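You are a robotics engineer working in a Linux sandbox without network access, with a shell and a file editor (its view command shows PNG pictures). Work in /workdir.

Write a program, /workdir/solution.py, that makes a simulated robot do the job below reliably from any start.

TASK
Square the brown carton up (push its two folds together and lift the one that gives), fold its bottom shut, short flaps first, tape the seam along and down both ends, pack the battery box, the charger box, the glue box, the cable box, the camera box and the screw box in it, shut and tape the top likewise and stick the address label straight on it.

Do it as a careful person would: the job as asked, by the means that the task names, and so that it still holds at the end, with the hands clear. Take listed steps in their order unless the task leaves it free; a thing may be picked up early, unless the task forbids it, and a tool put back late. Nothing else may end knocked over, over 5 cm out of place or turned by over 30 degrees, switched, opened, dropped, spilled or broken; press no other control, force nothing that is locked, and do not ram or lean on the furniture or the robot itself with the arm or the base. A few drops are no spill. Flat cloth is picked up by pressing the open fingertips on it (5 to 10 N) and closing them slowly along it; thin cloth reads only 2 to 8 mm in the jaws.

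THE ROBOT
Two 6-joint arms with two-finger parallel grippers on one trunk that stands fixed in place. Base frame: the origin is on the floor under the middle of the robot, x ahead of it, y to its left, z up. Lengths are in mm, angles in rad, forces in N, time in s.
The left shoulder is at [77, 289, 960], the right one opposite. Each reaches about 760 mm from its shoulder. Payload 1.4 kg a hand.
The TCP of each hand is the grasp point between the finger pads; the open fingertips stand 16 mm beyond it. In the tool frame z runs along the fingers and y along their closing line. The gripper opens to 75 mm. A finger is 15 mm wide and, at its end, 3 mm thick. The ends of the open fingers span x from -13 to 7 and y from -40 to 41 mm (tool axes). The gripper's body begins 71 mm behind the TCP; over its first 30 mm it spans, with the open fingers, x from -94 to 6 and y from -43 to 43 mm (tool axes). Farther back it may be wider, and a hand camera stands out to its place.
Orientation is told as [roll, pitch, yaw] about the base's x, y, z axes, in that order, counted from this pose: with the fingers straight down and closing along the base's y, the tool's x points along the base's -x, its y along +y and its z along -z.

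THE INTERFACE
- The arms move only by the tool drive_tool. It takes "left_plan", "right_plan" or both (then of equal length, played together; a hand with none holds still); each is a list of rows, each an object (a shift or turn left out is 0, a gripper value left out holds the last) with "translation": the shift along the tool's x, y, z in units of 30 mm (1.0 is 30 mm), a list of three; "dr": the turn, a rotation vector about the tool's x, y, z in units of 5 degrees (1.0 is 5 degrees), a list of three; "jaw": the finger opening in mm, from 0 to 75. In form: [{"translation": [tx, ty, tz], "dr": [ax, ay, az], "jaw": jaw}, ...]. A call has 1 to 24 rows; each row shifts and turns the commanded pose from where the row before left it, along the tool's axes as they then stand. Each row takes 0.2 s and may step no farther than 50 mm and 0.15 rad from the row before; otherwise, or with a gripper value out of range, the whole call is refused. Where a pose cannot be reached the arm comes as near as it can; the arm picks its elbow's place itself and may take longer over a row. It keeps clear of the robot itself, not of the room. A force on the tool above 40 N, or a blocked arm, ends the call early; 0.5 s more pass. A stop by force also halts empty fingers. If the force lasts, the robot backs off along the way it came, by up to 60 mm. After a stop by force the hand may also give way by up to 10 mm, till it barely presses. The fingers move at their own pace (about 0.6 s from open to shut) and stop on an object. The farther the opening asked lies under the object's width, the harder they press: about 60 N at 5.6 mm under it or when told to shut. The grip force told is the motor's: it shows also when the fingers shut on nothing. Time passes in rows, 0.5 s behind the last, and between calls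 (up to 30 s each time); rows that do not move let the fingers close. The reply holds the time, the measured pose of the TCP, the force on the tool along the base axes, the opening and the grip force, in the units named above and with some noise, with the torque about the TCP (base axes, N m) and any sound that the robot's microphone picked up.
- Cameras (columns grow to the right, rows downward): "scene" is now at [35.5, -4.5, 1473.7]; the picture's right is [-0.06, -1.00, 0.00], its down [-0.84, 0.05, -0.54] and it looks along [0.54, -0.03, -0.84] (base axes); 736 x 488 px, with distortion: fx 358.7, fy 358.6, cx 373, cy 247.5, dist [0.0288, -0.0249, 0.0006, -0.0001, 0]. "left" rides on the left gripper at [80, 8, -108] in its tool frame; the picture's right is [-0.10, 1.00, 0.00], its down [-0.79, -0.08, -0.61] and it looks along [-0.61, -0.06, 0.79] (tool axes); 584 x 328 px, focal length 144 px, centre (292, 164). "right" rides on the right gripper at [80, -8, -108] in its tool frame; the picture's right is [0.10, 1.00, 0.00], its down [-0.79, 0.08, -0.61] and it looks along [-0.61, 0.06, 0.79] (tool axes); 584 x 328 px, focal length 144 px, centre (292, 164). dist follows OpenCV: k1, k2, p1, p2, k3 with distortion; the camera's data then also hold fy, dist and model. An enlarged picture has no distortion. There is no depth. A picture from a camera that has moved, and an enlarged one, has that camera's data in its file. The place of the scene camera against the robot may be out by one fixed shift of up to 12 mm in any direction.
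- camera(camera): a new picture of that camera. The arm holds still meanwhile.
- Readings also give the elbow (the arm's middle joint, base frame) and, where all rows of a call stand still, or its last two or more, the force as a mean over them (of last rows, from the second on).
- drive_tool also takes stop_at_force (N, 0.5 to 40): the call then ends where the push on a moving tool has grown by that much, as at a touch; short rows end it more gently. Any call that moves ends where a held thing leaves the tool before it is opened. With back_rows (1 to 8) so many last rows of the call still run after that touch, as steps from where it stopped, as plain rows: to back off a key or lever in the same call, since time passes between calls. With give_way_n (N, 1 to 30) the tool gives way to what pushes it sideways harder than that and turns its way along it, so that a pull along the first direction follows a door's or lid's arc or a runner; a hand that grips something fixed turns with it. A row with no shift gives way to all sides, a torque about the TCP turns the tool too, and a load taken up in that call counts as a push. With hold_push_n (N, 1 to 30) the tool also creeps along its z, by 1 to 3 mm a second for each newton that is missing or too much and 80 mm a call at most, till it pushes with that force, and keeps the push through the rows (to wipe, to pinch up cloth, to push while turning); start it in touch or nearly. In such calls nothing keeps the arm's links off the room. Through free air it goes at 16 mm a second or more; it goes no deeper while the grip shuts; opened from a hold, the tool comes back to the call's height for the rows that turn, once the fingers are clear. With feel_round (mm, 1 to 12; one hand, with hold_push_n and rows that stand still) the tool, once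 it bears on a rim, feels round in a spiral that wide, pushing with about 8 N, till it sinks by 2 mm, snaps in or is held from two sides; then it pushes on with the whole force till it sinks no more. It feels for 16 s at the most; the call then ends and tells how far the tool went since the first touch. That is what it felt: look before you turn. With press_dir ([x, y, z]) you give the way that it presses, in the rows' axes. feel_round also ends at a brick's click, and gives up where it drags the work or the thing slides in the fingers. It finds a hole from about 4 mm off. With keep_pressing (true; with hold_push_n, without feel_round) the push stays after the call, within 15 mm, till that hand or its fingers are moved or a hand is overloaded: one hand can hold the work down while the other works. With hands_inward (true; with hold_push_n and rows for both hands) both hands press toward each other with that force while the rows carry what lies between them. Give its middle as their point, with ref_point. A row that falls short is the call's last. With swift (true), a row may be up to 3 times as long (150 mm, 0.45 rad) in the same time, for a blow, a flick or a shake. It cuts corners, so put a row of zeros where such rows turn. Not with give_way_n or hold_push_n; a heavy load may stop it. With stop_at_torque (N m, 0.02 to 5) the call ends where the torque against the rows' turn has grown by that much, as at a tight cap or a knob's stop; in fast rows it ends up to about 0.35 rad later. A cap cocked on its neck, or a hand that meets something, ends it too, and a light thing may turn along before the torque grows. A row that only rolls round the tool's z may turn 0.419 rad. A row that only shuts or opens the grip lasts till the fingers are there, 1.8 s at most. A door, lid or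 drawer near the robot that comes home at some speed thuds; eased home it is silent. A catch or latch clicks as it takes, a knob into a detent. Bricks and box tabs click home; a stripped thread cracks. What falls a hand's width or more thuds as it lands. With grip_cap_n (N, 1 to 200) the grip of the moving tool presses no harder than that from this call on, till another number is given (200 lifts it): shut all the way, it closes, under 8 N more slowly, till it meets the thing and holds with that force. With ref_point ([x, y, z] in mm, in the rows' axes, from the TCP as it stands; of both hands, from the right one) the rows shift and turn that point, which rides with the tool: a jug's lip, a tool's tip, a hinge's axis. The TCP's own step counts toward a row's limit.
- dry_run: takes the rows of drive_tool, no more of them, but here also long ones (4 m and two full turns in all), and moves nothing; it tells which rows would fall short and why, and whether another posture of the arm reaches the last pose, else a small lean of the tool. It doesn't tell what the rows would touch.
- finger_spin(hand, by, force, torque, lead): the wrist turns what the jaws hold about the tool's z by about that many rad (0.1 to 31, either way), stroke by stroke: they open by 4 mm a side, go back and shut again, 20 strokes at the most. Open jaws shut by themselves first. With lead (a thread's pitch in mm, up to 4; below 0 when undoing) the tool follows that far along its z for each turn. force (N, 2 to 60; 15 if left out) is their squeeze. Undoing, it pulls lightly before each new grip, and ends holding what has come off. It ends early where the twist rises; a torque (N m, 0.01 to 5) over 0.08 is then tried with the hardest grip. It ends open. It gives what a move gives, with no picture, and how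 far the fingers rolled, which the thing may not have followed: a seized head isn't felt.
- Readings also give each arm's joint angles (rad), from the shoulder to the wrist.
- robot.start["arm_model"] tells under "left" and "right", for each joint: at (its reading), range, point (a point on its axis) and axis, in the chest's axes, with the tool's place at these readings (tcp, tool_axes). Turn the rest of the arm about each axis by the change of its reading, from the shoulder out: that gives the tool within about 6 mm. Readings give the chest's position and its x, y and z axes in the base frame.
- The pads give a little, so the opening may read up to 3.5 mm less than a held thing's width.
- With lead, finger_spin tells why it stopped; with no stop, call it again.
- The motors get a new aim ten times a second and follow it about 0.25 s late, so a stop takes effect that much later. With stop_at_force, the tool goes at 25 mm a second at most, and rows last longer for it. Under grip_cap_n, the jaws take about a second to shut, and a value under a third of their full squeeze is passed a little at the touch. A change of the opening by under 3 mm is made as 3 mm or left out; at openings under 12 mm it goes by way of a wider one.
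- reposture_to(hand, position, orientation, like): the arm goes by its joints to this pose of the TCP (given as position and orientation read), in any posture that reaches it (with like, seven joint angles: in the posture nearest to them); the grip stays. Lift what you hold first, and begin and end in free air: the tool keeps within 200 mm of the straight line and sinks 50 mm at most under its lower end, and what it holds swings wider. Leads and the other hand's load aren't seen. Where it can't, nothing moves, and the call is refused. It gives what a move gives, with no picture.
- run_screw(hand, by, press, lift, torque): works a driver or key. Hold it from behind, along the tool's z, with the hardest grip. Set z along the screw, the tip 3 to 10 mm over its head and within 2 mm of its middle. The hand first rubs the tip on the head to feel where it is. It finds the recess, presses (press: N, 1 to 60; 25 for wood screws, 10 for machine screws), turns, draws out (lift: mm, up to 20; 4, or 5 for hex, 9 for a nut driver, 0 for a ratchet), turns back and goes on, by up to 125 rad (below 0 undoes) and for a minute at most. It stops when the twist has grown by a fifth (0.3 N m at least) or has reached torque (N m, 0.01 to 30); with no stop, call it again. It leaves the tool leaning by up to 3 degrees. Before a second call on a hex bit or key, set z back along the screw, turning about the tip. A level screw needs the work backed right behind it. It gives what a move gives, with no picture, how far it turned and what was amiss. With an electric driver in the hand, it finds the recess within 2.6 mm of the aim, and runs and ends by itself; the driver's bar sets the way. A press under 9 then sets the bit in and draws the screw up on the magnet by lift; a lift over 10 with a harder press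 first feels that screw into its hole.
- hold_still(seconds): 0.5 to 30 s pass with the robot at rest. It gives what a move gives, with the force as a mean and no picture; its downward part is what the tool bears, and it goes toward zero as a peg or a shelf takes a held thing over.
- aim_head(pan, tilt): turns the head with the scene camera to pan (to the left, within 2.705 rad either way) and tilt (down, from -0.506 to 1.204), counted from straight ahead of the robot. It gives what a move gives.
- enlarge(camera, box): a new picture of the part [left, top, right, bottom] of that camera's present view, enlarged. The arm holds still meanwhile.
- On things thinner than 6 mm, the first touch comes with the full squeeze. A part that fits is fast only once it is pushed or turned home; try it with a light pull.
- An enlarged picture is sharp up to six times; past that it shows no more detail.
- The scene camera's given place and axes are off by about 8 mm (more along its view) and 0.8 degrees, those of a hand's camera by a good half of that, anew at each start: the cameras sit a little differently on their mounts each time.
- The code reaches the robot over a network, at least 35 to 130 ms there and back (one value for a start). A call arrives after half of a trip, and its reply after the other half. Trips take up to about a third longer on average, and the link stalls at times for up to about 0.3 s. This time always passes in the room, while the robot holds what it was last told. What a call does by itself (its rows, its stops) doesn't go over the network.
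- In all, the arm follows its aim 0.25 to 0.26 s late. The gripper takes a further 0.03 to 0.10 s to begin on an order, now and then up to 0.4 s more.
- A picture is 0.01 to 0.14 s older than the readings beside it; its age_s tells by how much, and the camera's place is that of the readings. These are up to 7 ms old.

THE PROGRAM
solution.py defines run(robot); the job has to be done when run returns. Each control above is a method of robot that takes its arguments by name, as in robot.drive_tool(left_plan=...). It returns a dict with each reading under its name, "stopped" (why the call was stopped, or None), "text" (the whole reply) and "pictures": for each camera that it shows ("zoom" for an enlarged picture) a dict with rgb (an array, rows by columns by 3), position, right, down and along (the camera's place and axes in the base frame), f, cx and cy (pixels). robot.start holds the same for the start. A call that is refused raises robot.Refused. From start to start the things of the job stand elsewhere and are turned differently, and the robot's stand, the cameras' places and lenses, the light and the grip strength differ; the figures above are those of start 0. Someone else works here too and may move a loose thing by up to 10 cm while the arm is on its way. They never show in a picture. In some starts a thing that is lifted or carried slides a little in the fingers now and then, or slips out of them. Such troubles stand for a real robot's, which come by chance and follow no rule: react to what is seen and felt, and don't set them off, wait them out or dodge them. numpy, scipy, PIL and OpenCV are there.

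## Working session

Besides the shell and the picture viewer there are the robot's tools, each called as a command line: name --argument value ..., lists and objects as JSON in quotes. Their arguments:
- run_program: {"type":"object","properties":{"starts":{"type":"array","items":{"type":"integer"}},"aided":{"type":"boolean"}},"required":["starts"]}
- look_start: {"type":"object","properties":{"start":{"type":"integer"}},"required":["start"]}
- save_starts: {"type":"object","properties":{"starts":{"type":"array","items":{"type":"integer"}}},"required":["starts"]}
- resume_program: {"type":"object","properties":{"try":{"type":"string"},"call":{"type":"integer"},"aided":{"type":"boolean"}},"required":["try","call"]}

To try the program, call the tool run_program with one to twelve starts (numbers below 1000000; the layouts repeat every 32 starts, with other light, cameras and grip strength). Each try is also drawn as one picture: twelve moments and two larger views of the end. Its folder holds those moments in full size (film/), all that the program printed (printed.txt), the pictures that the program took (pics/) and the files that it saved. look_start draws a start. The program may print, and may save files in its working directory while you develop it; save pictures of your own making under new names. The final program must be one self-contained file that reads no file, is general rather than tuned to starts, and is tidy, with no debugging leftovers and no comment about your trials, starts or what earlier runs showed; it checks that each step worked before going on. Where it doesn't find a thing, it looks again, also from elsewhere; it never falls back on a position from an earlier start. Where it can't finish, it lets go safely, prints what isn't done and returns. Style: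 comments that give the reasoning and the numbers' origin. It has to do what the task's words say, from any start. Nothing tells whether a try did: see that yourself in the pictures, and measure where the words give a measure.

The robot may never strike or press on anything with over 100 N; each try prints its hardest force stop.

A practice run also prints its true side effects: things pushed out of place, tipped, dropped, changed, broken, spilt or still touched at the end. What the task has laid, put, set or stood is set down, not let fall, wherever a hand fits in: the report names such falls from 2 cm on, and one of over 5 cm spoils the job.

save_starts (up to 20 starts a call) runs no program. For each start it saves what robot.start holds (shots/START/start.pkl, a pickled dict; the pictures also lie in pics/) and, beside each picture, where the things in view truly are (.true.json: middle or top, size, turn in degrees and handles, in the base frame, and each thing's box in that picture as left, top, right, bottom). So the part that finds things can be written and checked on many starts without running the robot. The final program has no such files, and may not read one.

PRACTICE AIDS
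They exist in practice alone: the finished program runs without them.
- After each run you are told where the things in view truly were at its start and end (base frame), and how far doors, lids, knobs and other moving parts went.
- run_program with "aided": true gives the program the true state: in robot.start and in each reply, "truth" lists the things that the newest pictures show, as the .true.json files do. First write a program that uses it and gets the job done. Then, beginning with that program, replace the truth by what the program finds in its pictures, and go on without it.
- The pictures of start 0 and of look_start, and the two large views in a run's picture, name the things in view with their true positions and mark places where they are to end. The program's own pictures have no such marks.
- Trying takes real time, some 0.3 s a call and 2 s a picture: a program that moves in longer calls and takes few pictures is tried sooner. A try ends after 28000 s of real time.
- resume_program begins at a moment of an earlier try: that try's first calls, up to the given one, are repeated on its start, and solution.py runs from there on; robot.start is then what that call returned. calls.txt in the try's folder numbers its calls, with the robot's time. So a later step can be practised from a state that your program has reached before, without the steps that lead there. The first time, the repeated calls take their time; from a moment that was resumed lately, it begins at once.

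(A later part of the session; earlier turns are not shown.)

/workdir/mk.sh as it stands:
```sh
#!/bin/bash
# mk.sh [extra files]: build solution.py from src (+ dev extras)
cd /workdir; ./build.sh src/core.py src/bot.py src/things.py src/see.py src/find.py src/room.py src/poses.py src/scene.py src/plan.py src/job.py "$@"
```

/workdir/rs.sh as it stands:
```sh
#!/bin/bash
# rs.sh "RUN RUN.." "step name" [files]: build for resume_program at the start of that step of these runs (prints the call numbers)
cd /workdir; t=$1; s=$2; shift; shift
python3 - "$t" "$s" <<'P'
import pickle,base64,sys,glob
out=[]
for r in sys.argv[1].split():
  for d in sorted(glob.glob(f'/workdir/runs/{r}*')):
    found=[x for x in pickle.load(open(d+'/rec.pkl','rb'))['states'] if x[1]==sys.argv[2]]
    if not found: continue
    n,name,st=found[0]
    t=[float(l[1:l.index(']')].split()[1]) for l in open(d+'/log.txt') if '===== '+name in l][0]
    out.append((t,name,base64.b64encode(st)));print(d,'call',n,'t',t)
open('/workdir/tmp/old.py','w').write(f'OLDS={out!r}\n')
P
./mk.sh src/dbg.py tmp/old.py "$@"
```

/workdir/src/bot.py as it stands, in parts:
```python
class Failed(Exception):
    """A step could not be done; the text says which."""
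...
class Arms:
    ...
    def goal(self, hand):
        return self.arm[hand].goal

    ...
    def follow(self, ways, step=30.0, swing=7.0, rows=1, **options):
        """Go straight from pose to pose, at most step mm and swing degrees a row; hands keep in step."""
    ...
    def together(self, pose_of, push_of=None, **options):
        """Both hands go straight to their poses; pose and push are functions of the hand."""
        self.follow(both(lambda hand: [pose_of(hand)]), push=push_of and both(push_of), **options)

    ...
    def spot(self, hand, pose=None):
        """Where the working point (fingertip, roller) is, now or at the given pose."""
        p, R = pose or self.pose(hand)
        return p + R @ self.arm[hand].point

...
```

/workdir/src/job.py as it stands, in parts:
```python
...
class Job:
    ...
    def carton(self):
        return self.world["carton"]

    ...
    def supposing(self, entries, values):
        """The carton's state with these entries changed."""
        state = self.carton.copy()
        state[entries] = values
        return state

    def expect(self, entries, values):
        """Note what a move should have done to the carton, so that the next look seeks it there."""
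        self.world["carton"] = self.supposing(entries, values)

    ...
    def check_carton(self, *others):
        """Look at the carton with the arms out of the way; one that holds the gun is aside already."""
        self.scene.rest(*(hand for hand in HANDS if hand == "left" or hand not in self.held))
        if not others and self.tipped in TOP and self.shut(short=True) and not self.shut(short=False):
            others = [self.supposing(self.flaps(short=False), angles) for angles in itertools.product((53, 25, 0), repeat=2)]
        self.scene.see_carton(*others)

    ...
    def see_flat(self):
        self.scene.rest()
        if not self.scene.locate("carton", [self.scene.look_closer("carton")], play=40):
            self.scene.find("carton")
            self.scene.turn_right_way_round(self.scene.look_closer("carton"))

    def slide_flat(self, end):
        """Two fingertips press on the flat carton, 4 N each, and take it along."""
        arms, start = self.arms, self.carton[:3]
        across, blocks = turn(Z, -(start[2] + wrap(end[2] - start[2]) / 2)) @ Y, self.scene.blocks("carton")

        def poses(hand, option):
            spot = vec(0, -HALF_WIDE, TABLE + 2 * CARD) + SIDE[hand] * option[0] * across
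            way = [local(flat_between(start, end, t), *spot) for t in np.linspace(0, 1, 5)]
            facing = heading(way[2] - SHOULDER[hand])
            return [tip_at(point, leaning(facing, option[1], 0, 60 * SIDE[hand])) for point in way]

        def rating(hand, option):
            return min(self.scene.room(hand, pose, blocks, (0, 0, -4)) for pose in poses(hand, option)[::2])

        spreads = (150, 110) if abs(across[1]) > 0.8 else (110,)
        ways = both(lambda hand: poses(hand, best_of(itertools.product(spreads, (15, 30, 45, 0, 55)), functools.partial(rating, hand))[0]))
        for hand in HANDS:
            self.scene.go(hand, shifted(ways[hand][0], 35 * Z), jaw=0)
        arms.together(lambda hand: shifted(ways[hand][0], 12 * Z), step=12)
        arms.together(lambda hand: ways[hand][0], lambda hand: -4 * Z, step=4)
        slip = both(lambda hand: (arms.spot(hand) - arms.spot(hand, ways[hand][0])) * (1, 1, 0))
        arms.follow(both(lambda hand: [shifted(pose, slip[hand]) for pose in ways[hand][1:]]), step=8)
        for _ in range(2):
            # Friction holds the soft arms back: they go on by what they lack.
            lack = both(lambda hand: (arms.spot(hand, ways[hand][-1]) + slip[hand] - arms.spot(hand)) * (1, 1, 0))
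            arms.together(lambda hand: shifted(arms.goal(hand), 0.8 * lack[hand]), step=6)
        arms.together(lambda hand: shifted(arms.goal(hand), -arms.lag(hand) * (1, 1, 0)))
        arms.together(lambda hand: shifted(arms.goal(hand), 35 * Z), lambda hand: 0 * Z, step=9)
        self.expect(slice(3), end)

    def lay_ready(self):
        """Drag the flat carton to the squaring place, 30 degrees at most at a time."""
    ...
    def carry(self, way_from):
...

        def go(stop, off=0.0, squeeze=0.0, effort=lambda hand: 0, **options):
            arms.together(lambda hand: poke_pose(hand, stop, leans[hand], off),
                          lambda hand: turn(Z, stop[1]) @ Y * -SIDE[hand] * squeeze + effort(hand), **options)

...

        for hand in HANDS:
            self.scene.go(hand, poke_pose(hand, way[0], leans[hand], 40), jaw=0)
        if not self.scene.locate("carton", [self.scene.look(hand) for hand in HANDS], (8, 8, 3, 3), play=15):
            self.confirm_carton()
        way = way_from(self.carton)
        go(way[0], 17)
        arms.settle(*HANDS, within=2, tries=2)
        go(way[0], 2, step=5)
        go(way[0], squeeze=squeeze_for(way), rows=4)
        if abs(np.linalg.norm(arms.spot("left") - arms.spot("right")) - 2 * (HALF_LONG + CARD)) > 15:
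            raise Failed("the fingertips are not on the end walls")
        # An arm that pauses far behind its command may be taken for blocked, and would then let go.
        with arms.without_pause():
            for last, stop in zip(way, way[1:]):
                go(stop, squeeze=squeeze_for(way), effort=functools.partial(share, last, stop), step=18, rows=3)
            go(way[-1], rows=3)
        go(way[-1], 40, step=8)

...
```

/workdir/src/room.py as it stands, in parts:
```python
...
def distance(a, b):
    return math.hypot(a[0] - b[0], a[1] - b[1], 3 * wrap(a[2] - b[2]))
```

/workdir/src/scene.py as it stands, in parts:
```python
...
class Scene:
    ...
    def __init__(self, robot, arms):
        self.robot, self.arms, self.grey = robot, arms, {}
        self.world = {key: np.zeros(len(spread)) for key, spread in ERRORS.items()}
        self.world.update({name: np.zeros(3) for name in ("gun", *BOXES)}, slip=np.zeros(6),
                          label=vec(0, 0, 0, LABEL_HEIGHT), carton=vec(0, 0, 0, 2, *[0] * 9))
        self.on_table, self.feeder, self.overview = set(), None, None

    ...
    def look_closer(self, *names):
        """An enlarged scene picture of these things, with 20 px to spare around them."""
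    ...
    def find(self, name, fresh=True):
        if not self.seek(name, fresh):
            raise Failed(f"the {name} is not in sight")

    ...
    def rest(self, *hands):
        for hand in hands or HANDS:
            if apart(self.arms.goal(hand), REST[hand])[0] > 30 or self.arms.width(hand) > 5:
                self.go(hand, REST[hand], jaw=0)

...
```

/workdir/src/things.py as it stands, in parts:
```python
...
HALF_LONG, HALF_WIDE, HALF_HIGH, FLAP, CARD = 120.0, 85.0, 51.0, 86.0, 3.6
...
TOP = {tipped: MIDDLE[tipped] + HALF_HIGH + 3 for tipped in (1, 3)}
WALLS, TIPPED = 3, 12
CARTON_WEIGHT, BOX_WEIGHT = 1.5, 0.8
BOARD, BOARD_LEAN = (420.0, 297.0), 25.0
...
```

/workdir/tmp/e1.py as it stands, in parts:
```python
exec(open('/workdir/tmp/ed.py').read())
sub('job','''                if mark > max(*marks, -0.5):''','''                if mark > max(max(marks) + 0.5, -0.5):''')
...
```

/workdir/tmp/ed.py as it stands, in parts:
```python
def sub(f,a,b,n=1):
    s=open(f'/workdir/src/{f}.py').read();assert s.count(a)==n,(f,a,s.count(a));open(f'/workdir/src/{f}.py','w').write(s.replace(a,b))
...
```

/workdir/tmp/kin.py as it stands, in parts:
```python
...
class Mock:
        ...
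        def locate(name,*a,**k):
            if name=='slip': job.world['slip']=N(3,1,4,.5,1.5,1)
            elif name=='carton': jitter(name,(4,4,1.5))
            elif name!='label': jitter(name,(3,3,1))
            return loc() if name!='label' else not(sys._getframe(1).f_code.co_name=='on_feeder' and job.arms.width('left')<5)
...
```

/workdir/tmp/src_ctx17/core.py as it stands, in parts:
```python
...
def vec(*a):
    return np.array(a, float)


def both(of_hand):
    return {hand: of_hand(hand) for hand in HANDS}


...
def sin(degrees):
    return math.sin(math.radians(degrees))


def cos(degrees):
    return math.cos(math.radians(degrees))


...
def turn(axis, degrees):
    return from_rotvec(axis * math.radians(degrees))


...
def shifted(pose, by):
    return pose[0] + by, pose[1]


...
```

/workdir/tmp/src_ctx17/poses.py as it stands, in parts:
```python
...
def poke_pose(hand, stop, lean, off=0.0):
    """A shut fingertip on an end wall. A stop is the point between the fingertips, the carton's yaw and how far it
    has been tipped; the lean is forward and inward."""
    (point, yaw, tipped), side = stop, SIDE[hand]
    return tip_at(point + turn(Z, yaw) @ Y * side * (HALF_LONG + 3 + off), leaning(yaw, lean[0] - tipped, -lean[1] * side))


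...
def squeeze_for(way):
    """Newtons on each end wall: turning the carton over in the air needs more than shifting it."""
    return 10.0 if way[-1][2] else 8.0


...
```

```bash
cd /workdir && cp -r src tmp/src_ctx18 && python3 - <<'E'
exec(open('tmp/ed.py').read())
sub('job','''        def go(stop, off=0.0, squeeze=0.0, effort=lambda hand: 0, **options):
            arms.together(lambda hand: poke_pose(hand, stop, leans[hand], off),
''','''        def go(stop, off=0.0, squeeze=0.0, effort=lambda hand: 0, higher=None, **options):
            arms.together(lambda hand: shifted(poke_pose(hand, stop, leans[hand], off), Z * (higher[hand] if higher else 0)),
''')
sub('job','''        go(way[0], 2, step=5)
        go(way[0], squeeze=squeeze_for(way), rows=4)
        if abs(''','''        higher = both(lambda hand: 0.0)
        for last_try in (False, False, True):
            go(way[0], 2, higher=higher, step=5)
            go(way[0], squeeze=squeeze_for(way), higher=higher, rows=4)
            too_low = both(lambda hand: way[0][0][2] - arms.spot(hand)[2])
            if self.tipped or last_try or abs(too_low["left"] - too_low["right"]) < 3.5:
                break
            # Fingertips at unequal heights would shear the open tube, so they are set on anew.
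            go(way[0], higher=higher, rows=3)
            higher = both(lambda hand: higher[hand] + too_low[hand])
            go(way[0], 17, higher=higher, step=8)
        if abs(''')
sub('job','''        if not self.scene.locate("carton", [self.scene.look_closer("carton")], play=40):
            self.scene.find("carton")
''','''        if not self.scene.locate("carton", [self.scene.look_closer("carton")], (15, 15, 8, 10 * (self.carton[WALLS] > 2)), play=40):
            self.expect(WALLS, 2)
            self.scene.find("carton")
''')
sub('job','''        """Two fingertips press on the flat carton, 4 N each, and take it along."""
        arms, start = self.arms, self.carton[:3]
''','''        """Two fingertips press on the carton, 4 N each, and take it along. If it stands askew, they flatten it first."""
        arms, start, walls = self.arms, self.carton[:3], self.carton[WALLS]
''')
sub('job','''        spreads = (150, 110) if abs(across[1]) > 0.8 else (110,)
''','''        def above(hand, angle, height):
            """Over the upper layer's spot while the walls have this angle."""
            return shifted(ways[hand][0], turn(Z, start[2]) @ vec(0, 1 - cos(angle), sin(angle)) * 2 * HALF_WIDE + height * Z)

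        spreads = (150, 110) if abs(across[1]) > 0.8 and walls < 10 else (110,)
''')
sub('job','''            self.scene.go(hand, shifted(ways[hand][0], 35 * Z), jaw=0)
        arms.together(lambda hand: shifted(ways[hand][0], 12 * Z), step=12)
''','''            self.scene.go(hand, above(hand, walls, 30), jaw=0)
        arms.follow(both(lambda hand: [above(hand, angle, 12) for angle in np.arange(walls - 2, -1, -10)] + [above(hand, 0, 12)]), step=12)
''')
E
grep -n "def distance" -A6 src/*.py; grep -n "def square_up" -A16 src/job.py; sed -n 440,800p src/job.py
```

```text
src/room.py:96:def distance(a, b):
src/room.py-97-    return math.hypot(a[0] - b[0], a[1] - b[1], 3 * wrap(a[2] - b[2]))
336:    def square_up(self):
337-        for _ in range(4):
338-            self.keep_room()
339-            if self.carton[WALLS] < 25:
340-                self.expect(WALLS, 2)
341-                self.lay_ready()
342-            self.square_once()
343-            self.arms.arm["left"].point = TIP
344-            self.check_carton(self.supposing(WALLS, 55), self.supposing(WALLS, 5))
345-            if self.carton[WALLS] > 85:
346-                self.plan.keep_out = self.plan.keep_out_when_square
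347-                return
348-        raise Failed("the walls spring back")
349-
350-    # ---- moving the carton
351-
352-    def carry(self, way_from):
                raise Failed("a fingertip has slipped off its flap")

    def come_to_flaps(self, pose_of, normal_of, angle):
        for hand in HANDS:
            self.scene.go(hand, shifted(pose_of(hand, angle, 18), 35 * Z), jaw=0)
        self.confirm_carton()
        self.arms.together(lambda hand: pose_of(hand, angle, 18), step=12)
        self.arms.settle(*HANDS, within=2.5, tries=2)
        self.arms.together(lambda hand: pose_of(hand, angle), lambda hand: 2 * normal_of(hand, angle), step=6)

    def fold_short_flaps(self):
        """They stay shut only after they have been bent far in and held there."""
        arms, place, top, entries = self.arms, self.carton[:3], TOP[self.tipped], self.flaps(short=True)

        def pose_of(hand, angle, off=3.0):
            return short_flap_pose(hand, place, top, angle, off)

        def normal_of(hand, angle):
            return turn(Z, place[2]) @ vec(0, -SIDE[hand] * cos(angle), -sin(angle))

        first = min(0, *self.carton[entries])
        self.come_to_flaps(pose_of, normal_of, first)
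        self.fold(pose_of, normal_of, (first, 20, 40, 60, 80, 100, 120, 140, 155), 3, 4)
        arms.hold(4)
        arms.follow(both(lambda hand: [pose_of(hand, angle) for angle in (130, 100, 70, 50)]), push=both(lambda hand: 0 * Z), step=10)
        arms.together(lambda hand: shifted(arms.goal(hand), 75 * Z - 30 * normal_of(hand, 0)), step=20)
        self.expect(entries, 88)
        self.check_carton()
        if min(self.carton[entries]) < 70:
            raise Failed("a short flap springs back too far")
        self.expect(entries, 90)

    def crease_long_flaps(self):
        """Held shut for a while, they spring back to about 53 degrees: near enough for one hand to shut both."""
        arms, place, top, entries = self.arms, self.carton[:3], TOP[self.tipped], self.flaps(short=False)

        def pose_of(hand, angle, off=3.0):
            return long_flap_pose(hand, place, top, angle, off)

        def normal_of(hand, angle):
            return turn(Z, place[2]) @ vec(SIDE[hand] * cos(angle), 0, -sin(angle))

        first = min(self.carton[entries]) - 3
        self.come_to_flaps(pose_of, normal_of, first)
        self.fold(pose_of, normal_of, np.linspace(first, 90, 10), 5, 8)
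        arms.together(lambda hand: pose_of(hand, 90), lambda hand: -9 * Z, rows=2)
        arms.hold(7)
        away = both(lambda hand: turn(Z, place[2]) @ Y * SIDE[hand])
        arms.together(lambda hand: pose_of(hand, 90), lambda hand: 0 * Z, rows=2)
        arms.follow(both(lambda hand: [pose_of(hand, 70), pose_of(hand, 50, 8), pose_of(hand, 30, 15),
                                       shifted(pose_of(hand, 30, 15), 150 * away[hand] + 30 * Z)]), step=12)
        self.expect(entries, 53)
        self.check_carton()
        if min(self.carton[entries]) < 30:
            raise Failed("a long flap springs back too far")

    def fold_flaps(self):
        """A short flap that stands a few degrees too high jams the long ones, so a second try begins with it too."""
        self.check_carton()
        self.move_to(self.plan.tipping if self.tipped == 1 else self.plan.packing)
        if not self.shut(short=True) or self.carton[self.flaps(short=False)].max() < 25:
            self.fold_short_flaps()
        self.crease_long_flaps()

    # ---- tape

    def see_gun_in_hand(self):
        if not self.holds("right"):
            raise Failed("the tape gun was lost")
        views = [self.scene.look("right"), self.scene.look_closer("slip")]
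        if not self.scene.locate("slip", views, (3, 1, 3, 2, 6, 3), play=15, least=GLIMPSED):
            raise Failed("the tape gun does not sit in the hand as it should")
        held = gun_in_hand(self.world["slip"])
        self.note_grip("right", "gun", inverse(held))
        self.arms.arm["right"].point = held[0] + held[1] @ ROLLER
        return held

    def shut_long_flaps(self, place, top):
        """The open left fingers come down astride the seam and close in as the flaps go down."""
        arms = self.arms
        arms.arm["left"].point = TIP_CORNER
        self.scene.go("left", straddle_pose(place, top, 75), jaw=75)
        self.confirm_carton()
        arms.settle("left", within=2, tries=2)
        arms.line("left", straddle_pose(place, top, 44), step=10, jaw=68)
        if self.carton[self.flaps(short=False)].min() < 80:
            for above, jaw, force in ((32, 58, 5), (18, 48, 9)):
                arms.line("left", straddle_pose(place, top, above), push=-force * Z, step=6, jaw=jaw, rows=2)
        arms.bear("left", straddle_pose(place, top, 0), HOLD_PUSH, step=6, jaw=42)
        if arms.spot("left")[2] > top + 13:
            raise Failed("the long flaps do not go down")
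        self.expect(self.flaps(short=False), 89)

    def lay_tape(self):
        """Up the far right end wall, along the seam and down the other end, never leaving the card: tape holds only
        where the roller has pressed it, and is cut some 80 mm beyond the last such place. The soft hold lets the
        carton slide a little, so both edges are found by feel."""
        arms, scene, place, top = self.arms, self.scene, self.carton[:3], TOP[self.tipped]
        K, held, aside = turn(Z, place[2]), inverse(self.held["right"][1]), 0.0

        def roll(along, height, pitch, push=(0, 0), step=7):
            nonlocal aside
            arms.line("right", taping_pose(place, held, along, height, pitch, aside), push=K @ vec(0, *push), step=step, swing=4)
            if not self.holds("right"):
                raise Failed("the tape gun was lost")
            off, along, height = K.T @ (arms.spot("right") - vec(*place[:2], 0))
            aside = np.clip(aside - 0.5 * off, -14, 14)
            return along, height

        scene.go("right", taping_pose(place, held, -190, top - 20, 25))
        self.shut_long_flaps(place, top)
        roll(-160, top - 55, 25, step=15)
        held = self.see_gun_in_hand()
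        roll(-150, top - 55, 25)
        arms.settle("right", within=3)
        wall, _ = roll(-135, top - 55, 25, (5.5, 0), step=4)
        wall, _ = roll(min(wall, -130), top - 21, 25, (5.5, 0))
        # The arm yields 8 mm a newton, and the roller would shoot that far past the edge: so it eases off first.
        for up in range(-10, 24, 5):
            along, _ = roll(wall, top + up, 25, (2, 0))
            if along > wall + 10:
                break
        _, height = roll(max(along, wall + 18), top + 10, 25, (0, -6))
        for along in (60, 105):
            _, height = roll(wall + along, height, 20, (1, -6))
        # The tape now holds the flaps; the left hand makes way and holds the carton by the far flap.
        arms.shift("left", 40 * Z, push=0 * Z, step=10)
        arms.arm["left"].point = TIP
        scene.go("left", pin_pose(place, top, 30), jaw=0, but=["carton"])
        arms.bear("left", pin_pose(place, top, -4), HOLD_PUSH, step=6)
        for along, pitch in ((140, 10), (175, 0), (205, -25), (235, -50)):
            _, height = roll(wall + along, height, pitch, (1, -6))
        for beyond in range(245, 285, 4):
            along, lower = roll(wall + beyond, height, -55, (1, -4))
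            if lower < height - 8:
                break
        along, _ = roll(along, lower - 5, -58, (-5.5, -1))
        along, _ = roll(along, top - 30, -58, (-5.5, -1))
        for down in (1, 3, 4):
            along, height = roll(along, top - 55, -58, (-5.5, -down))
            if height < top - 48:
                break
        roll(along + 25, top - 55, -45)
        roll(along + 42, top - 58, -25)
        roll(along + 42, top + 55, -25, step=12)
        arms.shift("left", vec(0, 30, 40), push=0 * Z, step=12)

    def lay_gun_down(self):
        """Where it was taken, unless the hand can hardly get there any more with the hold that it now has."""
        if self.holds("right"):
            place, grasp = self.world["gun"], self.held["right"][1]
            if self.plan.grasp_room("gun", place, grasp, self.scene.blocks("gun")) < 0:
                place = self.plan.parking("gun", grasp)[0]
            self.put("right", place)

    def tape(self):
        self.check_carton()
        if not self.tape_laid:
            if distance(self.carton, self.plan.taping) > 14:
                self.lay_gun_down()
                self.move_to(self.plan.taping)
            if self.carton[self.flaps(short=False)].min() < 35:
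                self.lay_gun_down()
                self.fold_flaps()
                self.move_to(self.plan.taping)
            if not self.holds("right"):
                self.world["slip"] = np.zeros(6)
                self.fetch("gun")
                self.check_carton()
            self.lay_tape()
            self.tape_laid = True
        self.scene.rest("left")
        self.lay_gun_down()
        self.check_carton()
        taped, self.tape_laid = self.scene.sees_tape(TOP[self.tipped]), False
        if not taped:
            raise Failed("the tape does not run along the seam and down both ends")
        self.expect(self.flaps(short=False), 90)

    # ---- packing

    def over_carton(self):
        """The left hand's pose above the open top."""
        return best_of((entry_pose(self.carton, lean) for lean in (12, 18, 24, 30)), lambda pose: self.scene.room("left", pose, []))[0]

    def pack(self, name):
        arms, scene = self.arms, self.scene
        if name in self.packed:
            return
        self.check_carton()
        if name not in scene.on_table and not self.holds("left"):
            # It has slipped out of the fingers, maybe over the carton.
            scene.go("left", self.over_carton())
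            if scene.sees_inside(name):
                return self.packed.add(name)
        if self.holds("left") and distance(self.carton, self.plan.packing) > 14:
            self.park(name)
        self.move_to(self.plan.packing)
        self.fetch(name)
        entry, inside = self.over_carton(), packing_pose(self.carton, name, self.held["left"][1])
        scene.go("left", entry)
        if not self.holds("left"):
            raise Failed("the load was lost on the way")
        self.confirm_carton()
        arms.settle("left", within=3, tries=2)
        arms.line("left", blend(entry, inside, 0.8), step=15)
        self.packed.add(name)
        arms.line("left", shifted(inside, 10 * Z), step=10)
        arms.line("left", shifted(inside, -2 * Z), step=4)
        self.let_go("left", 13)
        arms.line("left", blend(inside, entry, 0.2), step=8)
        arms.line("left", entry, step=20)
        if not scene.sees_inside(name):
            scene.rest()
            if scene.seek(name):
                self.packed.remove(name)
                raise Failed("the box lies on the table")

    # ---- label

    def take_label(self):
        arms, scene, plan = self.arms, self.scene, self.plan
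        self.check_carton()
        self.world["label"] = np.r_[scene.feeder, LABEL_HEIGHT]
        if not scene.locate("label", [scene.look_closer("label")], (8, 8, 3)):
            scene.find("label")
        scene.feeder = self.world["label"][:3]
        if plan.labelling_needs(self.carton[:3])[1] < 0.5:
            self.move_to(plan.choose(places_near(self.carton, range(325, 461, 15), range(-20, -261, -20), range(0, 61, 15)), plan.labelling_needs))
        grasp = plan.label_grasp(self.carton)[0]

        def pose(along, up):
            return label_pose(self.world["label"], along, self.world["label"][3] + up, *grasp)

        def on_feeder():
            return scene.locate("label", [scene.look("left")], (5, 5, 2, 5), play=12)

        scene.go("left", pose(-95, 30), jaw=24)
        if not on_feeder():
            raise Failed("the label is not where it was")
        arms.line("left", pose(-75, 0), step=12)
        arms.settle("left")
        arms.line("left", pose(LABEL_GRIP, 0), step=6)
        arms.settle("left", tries=2)
        # The label will slant as the fingers do: they rise first, so that they do not dig it into the feeder.
        rise = LABEL_STIFF * cos(grasp[2])
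        arms.line("left", pose(LABEL_GRIP, rise), step=3)
        arms.grip("left", 0)
        arms.follow({"left": [pose(LABEL_GRIP - back, rise + up) for back, up in ((10, 8), (30, 25), (60, 60), (100, 140))]}, step=7)
        if on_feeder():
            raise Failed("the label has stayed on its feeder")
        self.held["left"] = "label", grasp[:2]
        # It hangs down at about 47 degrees.
        hanging = np.array([(21, 0, -22, 38), (50, 0, -51, 38)])
        arms.arm["left"].carried = carried_along(hanging, inverse(label_pose(np.zeros(3), 0, 0, *grasp[:2])))

    def stick_label(self):
        arms, scene = self.arms, self.scene
        if not self.holds("left"):
            self.take_label()
        top, spot, grasp = TOP[3], label_spot(self.carton), self.held["left"][1]
        scene.go("left", label_pose(spot, -11, top + 110, *grasp))
        arms.line("left", label_pose(spot, -11, top + 88, *grasp))
        arms.settle("left")
        # Its far end touches first, and the hand swings down about that.
        arms.follow({"left": [label_pose(spot, along, top + up, *grasp) for along, up in ((-11, 70), (-21, 55), (-31, 35), (-39, 18), (-42, 10))]}, step=6)
        arms.arm["left"].carried = EMPTY

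        def dab(along, across, then=lambda: None):
            arms.line("right", dab_pose(spot, along, across, 12), step=15)
            arms.line("right", dab_pose(spot, along, across), push=-4 * Z, step=4)
            then()
            arms.line("right", dab_pose(spot, along, across, 12), push=0 * Z, step=6)

        def slip_off():
            arms.grip("left", 14)
            arms.line("left", label_pose(spot, -85, top + 11, *grasp), step=5)
            self.forget("left")

        scene.go("right", dab_pose(spot, 42, 0, 40), jaw=0)
        dab(42, 0, slip_off)
        arms.line("left", label_pose(spot, -130, top + 50, *grasp))
        scene.rest("left")
        for along, across in ((0, 0), (-42, 22), (-42, -22), (42, -22), (42, 22)):
            dab(along, across)
        arms.shift("right", 40 * Z)
        self.check_carton()
        self.world["label"] = np.r_[spot, top]
        if not scene.locate("label", [scene.look_closer("carton")]):
            raise Failed("the label is not on the carton")

    def return_gun(self):
        for _ in range(4):
            self.refind("gun")
            if self.holds("right") and self.plan.grasp_room("gun", self.gun_home, self.held["right"][1], self.scene.blocks("gun")) > -0.8:
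                self.put("right", self.gun_home)
            self.lay_gun_down()
            # Well within the 50 mm and 30 degrees that are allowed.
            if np.linalg.norm((self.world["gun"] - self.gun_home)[:2]) < 25 and abs(wrap(self.world["gun"][2] - self.gun_home[2])) < 15:
                return
            blocks = self.scene.blocks("gun")
            grasp, mark = best_of(grasps_for("gun"), lambda grasp: min(self.plan.grasp_room("gun", self.world["gun"], grasp, blocks),
                                                                      self.plan.grasp_room("gun", self.gun_home, squared(grasp), blocks)))
            if mark < -0.3:
                self.park("gun")
            else:
                self.take("gun", grasp)
        raise Failed("the tape gun could not be put back")

    # ---- the whole

    def free_hands(self):
        """Whatever is still held is laid down."""
        if self.holds("left") and self.held["left"][0] in BOXES:
            self.park(self.held["left"][0])
        self.scene.rest()

    def steps(self):
        def closing(end):
            return [(f"fold the {end} flaps", self.fold_flaps), (f"tape the {end}", self.tape)]

        return [("look round", self.look_round), ("make room", self.make_room), ("square the carton up", self.square_up),
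                ("turn its bottom up", lambda: self.tip_till(1)), *closing("bottom"), ("stand it upright", lambda: self.tip_till(3)),
                *((f"pack the {name} box", functools.partial(self.pack, name)) for name in BOXES),
                *closing("top"), ("stick the label on", self.stick_label)]

    def back_off(self):
        """Stop pushing, then draw the hands back along their fingers and up; out of the carton straight up."""
        arms = self.arms
        arms.play(both(lambda hand: [arms.pose(hand)] * 3), push=both(lambda hand: 0 * Z))
        for hand in HANDS:
            if not self.holds(hand):
                self.forget(hand)
            p, R = arms.goal(hand)
            if hand == "left" and self.tipped == 3 and p[2] < TOP[3] + 60 and gap(np.array([(*p, 0)]), [self.scene.block_of("carton")]) < -15 \
                    and self.carton[self.flaps(short=True)].max() < 45:
                arms.line(hand, self.over_carton(), step=12)
                continue
            options = [(p - back * R[:, 2] + up * Z, R) for back, up in ((35, 35), (0, 45), (40, 0), (0, 0))]
            if self.held.get(hand, "-")[0] == "gun" and abs(R[2, 2]) < 0.5:
                # The roller comes off an end wall first.
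                outward = turn(Z, self.carton[2]) @ Y
                outward *= np.sign(outward @ (arms.spot(hand) - local(self.carton, 0, 0, 0)))
                options = [(p + out * outward + up * Z, R) for out, up in ((25, 70), (0, 70), (0, 0))]
            arms.line(hand, best_of(options, lambda pose: 1 + self.scene.room(hand, pose, []))[0], step=12)

    def attempt(self, name, step):
        """Each step begins by looking, so after a mishap it can simply be begun again."""
        for _ in range(6):
            try:
                step()
                return True
            except (Failed, self.robot.Refused) as trouble:
                print(f"{name}: {trouble}")
            try:
                self.back_off()
            except (Failed, self.robot.Refused) as trouble:
                print(f"backing off: {trouble}")
        return False
```

```bash
cd /workdir && python3 - <<'E'
exec(open('tmp/ed.py').read())
sub('job','''        self.scene.rest()
        if not self.scene.locate("carton", [self.scene.look_closer("carton")], (15, 15, 8, 10 * (self.carton[WALLS] > 2)), play=40):
            self.expect(WALLS, 2)
            self.scene.find("carton")
''','''        self.scene.rest()
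        if self.carton[WALLS] != FLAT:
            self.check_carton(self.supposing(WALLS, FLAT), self.supposing(WALLS, 1.5 * self.carton[WALLS]))
        elif not self.scene.locate("carton", [self.scene.look_closer("carton")], play=40):
            self.scene.find("carton")
''')
sub('job','''        arms.together(lambda hand: shifted(arms.goal(hand), 35 * Z), lambda hand: 0 * Z, step=9)
        self.expect(slice(3), end)
''','''        sprung_back = max(walls / 3, FLAT)
        arms.together(lambda hand: shifted(arms.goal(hand), (30 + 2 * HALF_WIDE * sin(sprung_back)) * Z), lambda hand: 0 * Z, step=9)
        self.expect([0, 1, 2, WALLS], (*end, sprung_back))
''')
sub('job','''np.arange(walls - 2, -1, -10)] + [above(hand, 0, 12)]), step=12)''','''(*np.arange(walls, FLAT, -10), 0)]), step=12)''')
sub('job','''            if self.carton[WALLS] < 25:
                self.expect(WALLS, 2)
                self.lay_ready()
''','''            if self.carton[WALLS] < 10:
                self.expect(WALLS, FLAT)
            if self.carton[WALLS] < 25 or distance(self.carton, self.plan.squaring) > 50:
                self.lay_ready()
''')
sub('job','''                self.expect(WALLS, 2)
                raise Failed("the right fold''','''                self.expect(WALLS, FLAT)
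                raise Failed("the right fold''')
sub('scene','carton=vec(0, 0, 0, 2, *[0] * 9)','carton=vec(0, 0, 0, FLAT, *[0] * 9)')
sub('things','WALLS, TIPPED = 3, 12\n','# Two entries of the carton\'s state, and the angle of its walls as it lies flat.\nWALLS, TIPPED, FLAT = 3, 12, 2\n')
E
grep -n "WALLS" src/*.py | cut -c1-170; grep -n "def slide_flat" -A45 src/job.py | head -60
```

```text
src/job.py:223:        if self.carton[WALLS] != FLAT:
src/job.py:224:            self.check_carton(self.supposing(WALLS, FLAT), self.supposing(WALLS, 1.5 * self.carton[WALLS]))
src/job.py:231:        arms, start, walls = self.arms, self.carton[:3], self.carton[WALLS]
src/job.py:262:        self.expect([0, 1, 2, WALLS], (*end, sprung_back))
src/job.py:284:        scene.go("left", ledge_pose(self.carton, -150, TABLE + 30), jaw=0, but=["carton"] if self.carton[WALLS] < 10 else ())
src/job.py:307:        place, walls, K = self.carton[:3], self.carton[WALLS], turn(Z, self.carton[2])
src/job.py:319:            self.expect(WALLS, 38)
src/job.py:320:            if not scene.locate("carton", [scene.look_closer("carton")], (8, 8, 3, 10)) or self.carton[WALLS] < 20:
src/job.py:322:                self.expect(WALLS, FLAT)
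src/job.py:336:        self.expect(WALLS, 88)
src/job.py:341:            if self.carton[WALLS] < 10:
src/job.py:342:                self.expect(WALLS, FLAT)
src/job.py:343:            if self.carton[WALLS] < 25 or distance(self.carton, self.plan.squaring) > 50:
src/job.py:347:            self.check_carton(self.supposing(WALLS, 55), self.supposing(WALLS, 5))
src/job.py:348:            if self.carton[WALLS] > 85:
src/job.py:418:            elif self.carton[WALLS] < 75:
src/scene.py:192:        return self.blocks(name, *["carton"] * int(self.world["carton"][WALLS] < 10))
src/things.py:16:WALLS, TIPPED, FLAT = 3, 12, 2
229:    def slide_flat(self, end):
230-        """Two fingertips press on the carton, 4 N each, and take it along. If it stands askew, they flatten it first."""
231-        arms, start, walls = self.arms, self.carton[:3], self.carton[WALLS]
232-        across, blocks = turn(Z, -(start[2] + wrap(end[2] - start[2]) / 2)) @ Y, self.scene.blocks("carton")
233-
234-        def poses(hand, option):
235-            spot = vec(0, -HALF_WIDE, TABLE + 2 * CARD) + SIDE[hand] * option[0] * across
236-            way = [local(flat_between(start, end, t), *spot) for t in np.linspace(0, 1, 5)]
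237-            facing = heading(way[2] - SHOULDER[hand])
238-            return [tip_at(point, leaning(facing, option[1], 0, 60 * SIDE[hand])) for point in way]
239-
240-        def rating(hand, option):
241-            return min(self.scene.room(hand, pose, blocks, (0, 0, -4)) for pose in poses(hand, option)[::2])
242-
243-        def above(hand, angle, height):
244-            """Over the upper layer's spot while the walls have this angle."""
245-            return shifted(ways[hand][0], turn(Z, start[2]) @ vec(0, 1 - cos(angle), sin(angle)) * 2 * HALF_WIDE + height * Z)
246-
247-        spreads = (150, 110) if abs(across[1]) > 0.8 and walls < 10 else (110,)
248-        ways = both(lambda hand: poses(hand, best_of(itertools.product(spreads, (15, 30, 45, 0, 55)), functools.partial(rating, hand))[0]))
249-        for hand in HANDS:
250-            self.scene.go(hand, above(hand, walls, 30), jaw=0)
251-        arms.follow(both(lambda hand: [above(hand, angle, 12) for angle in (*np.arange(walls, FLAT, -10), 0)]), step=12)
252-        arms.together(lambda hand: ways[hand][0], lambda hand: -4 * Z, step=4)
253-        slip = both(lambda hand: (arms.spot(hand) - arms.spot(hand, ways[hand][0])) * (1, 1, 0))
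254-        arms.follow(both(lambda hand: [shifted(pose, slip[hand]) for pose in ways[hand][1:]]), step=8)
255-        for _ in range(2):
256-            # Friction holds the soft arms back: they go on by what they lack.
257-            lack = both(lambda hand: (arms.spot(hand, ways[hand][-1]) + slip[hand] - arms.spot(hand)) * (1, 1, 0))
258-            arms.together(lambda hand: shifted(arms.goal(hand), 0.8 * lack[hand]), step=6)
259-        arms.together(lambda hand: shifted(arms.goal(hand), -arms.lag(hand) * (1, 1, 0)))
260-        sprung_back = max(walls / 3, FLAT)
261-        arms.together(lambda hand: shifted(arms.goal(hand), (30 + 2 * HALF_WIDE * sin(sprung_back)) * Z), lambda hand: 0 * Z, step=9)
262-        self.expect([0, 1, 2, WALLS], (*end, sprung_back))
263-
264-    def lay_ready(self):
265-        """Drag the flat carton to the squaring place, 30 degrees at most at a time."""
266-        self.see_flat()
267-        stops = self.plan.drag_route(self.carton[:3]) if distance(self.carton, self.plan.squaring) > 12 else []
268-        for stop in stops:
269-            for _ in range(8):
270-                if distance(self.carton, stop) < (12 if stop is stops[-1] else 25):
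271-                    break
272-                self.slide_flat(flat_between(self.carton, stop, 30 / max(30, abs(wrap(stop[2] - self.carton[2])))))
273-                self.see_flat()
274-            else:
```

```bash
cd /workdir && echo "STOP_AFTER='turn its bottom up'" > tmp/x_s.py && ./rs.sh "105_start5" "turn its bottom up" tmp/x_s.py
```

```text
/workdir/runs/105_start5 call 194 t 339.0
```

resume_program --try "runs/105_start5" --call 211 --aided true

```text
start 5: the program ran to its end; ended at 430 s after 66 calls; force stops 0; side effects: none; picture: runs/107_start5/film.png
truly, at the start (base frame, mm): brown carton middle [440.0, -255.0, 742.0], turned -90.0 degrees; battery box middle [345.0, -55.0, 749.0], turned 165.0 degrees; brown carton inside top [395.0, -255.0, 828.0], turned -90.0 degrees; charger box middle [329.0, 20.0, 757.0], turned -3.0 degrees; glue box middle [391.0, 116.0, 753.0], turned 82.0 degrees; cable box middle [518.0, -70.0, 752.0], turned -33.0 degrees; camera box middle [508.0, 45.0, 751.0], turned -125.0 degrees; screw box middle [291.0, 178.0, 750.0], turned -126.0 degrees; address label middle [615.0, 0.0, 815.0], turned -90.0 degrees; brown carton front bottom flap middle [346.0, -255.0, 742.0], turned to 0.0 degrees (shut 90.0, open 0.0); brown carton left bottom flap middle [350.0, -220.0, 749.0], turned to 0.0 degrees (shut 90.0, open 0.0); brown carton left wall middle [440.0, -220.0, 749.0], turned to 2.0 degrees (shut 90.0, open 0.0); brown carton back bottom flap middle [346.0, -425.0, 752.0], turned to 0.0 degrees (shut 90.0, open 0.0); brown carton back wall middle [440.0, -425.0, 752.0], turned to 178.0 degrees (shut 90.0, open 0.0); brown carton left top flap middle [530.0, -220.0, 749.0],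 turned to 0.0 degrees (shut 90.0, open 0.0); brown carton front top flap middle [534.0, -255.0, 742.0], turned to 0.0 degrees (shut 90.0, open 0.0)
truly, at the end (base frame, mm): brown carton middle [408.0, -97.0, 742.0], turned -88.0 degrees; battery box middle [400.0, 161.0, 749.0], turned 180.0 degrees; charger box middle [424.0, 281.0, 757.0], turned -90.0 degrees; glue box middle [303.0, 295.0, 753.0], turned -180.0 degrees; cable box middle [500.0, 264.0, 752.0], turned -90.0 degrees; camera box middle [348.0, 235.0, 751.0], turned 180.0 degrees; screw box middle [291.0, 178.0, 750.0], turned -126.0 degrees; address label middle [615.0, 0.0, 815.0], turned -90.0 degrees; brown carton right bottom flap middle [325.0, -275.0, 808.0], turned to -0.0 degrees (shut 90.0, open 0.0); brown carton back bottom flap middle [318.0, -207.0, 878.0], turned to 0.1 degrees (shut 90.0, open 0.0); brown carton right wall middle [414.0, -272.0, 809.0], turned to 51.0 degrees (shut 90.0, open 0.0); red tape gun middle [434.0, -721.0, 769.0], turned 4.0 degrees; brown carton back wall middle [412.0, -204.0, 878.0], turned to 129.0 degrees (shut 90.0, open 0.0)
truly, parts that move: brown carton front bottom flap turns from 90 (shut) to 0 (open) degrees: 0 at the start, 0 to 0.7 on the way, 0.7 at the end; brown carton left bottom flap turns from 90 (shut) to 0 (open) degrees: 0 at the start, -0.6 to 0 on the way, -0.6 at the end; brown carton left wall turns from 90 (shut) to 0 (open) degrees: 2 at the start, 2 to 93 on the way, 46.8 at the end; brown carton back bottom flap turns from 90 (shut) to 0 (open) degrees: 0 at the start, 0 to 0.1 on the way, 0.1 at the end; brown carton back wall turns from 90 (shut) to 0 (open) degrees: 178 at the start, 87 to 178 on the way, 129 at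 the end; brown carton left top flap turns from 90 (shut) to 0 (open) degrees: 0 at the start, 0 to 0 on the way, 0 at the end; brown carton front top flap turns from 90 (shut) to 0 (open) degrees: 0 at the start, 0 to 0 on the way, 0 at the end; brown carton right bottom flap turns from 90 (shut) to 0 (open) degrees: -0 at the start, -0 to -0 on the way, -0 at the end
turn its bottom up: the carton is not in sight as it should be
turn its bottom up: the carton is not in sight as it should be
backing off: a move was cut short (row 4 (row 4: joint 4 at its end (1 is at the shoulder); short by 5.0 mm and 0.0 rad))
turn its bottom up: the carton is not in sight as it should be
turn its bottom up: the carton is not in sight as it should be
turn its bottom up: the carton is not in sight as it should be
turn its bottom up: the carton is not in sight as it should be
Not done: turn its bottom up; fold the bottom flaps; tape the bottom; stand it upright; pack the battery box; pack the charger box; pack the glue box; pack the cable box; pack the camera box; pack the screw box; fold the top flaps; tape the top; stick the label on
```

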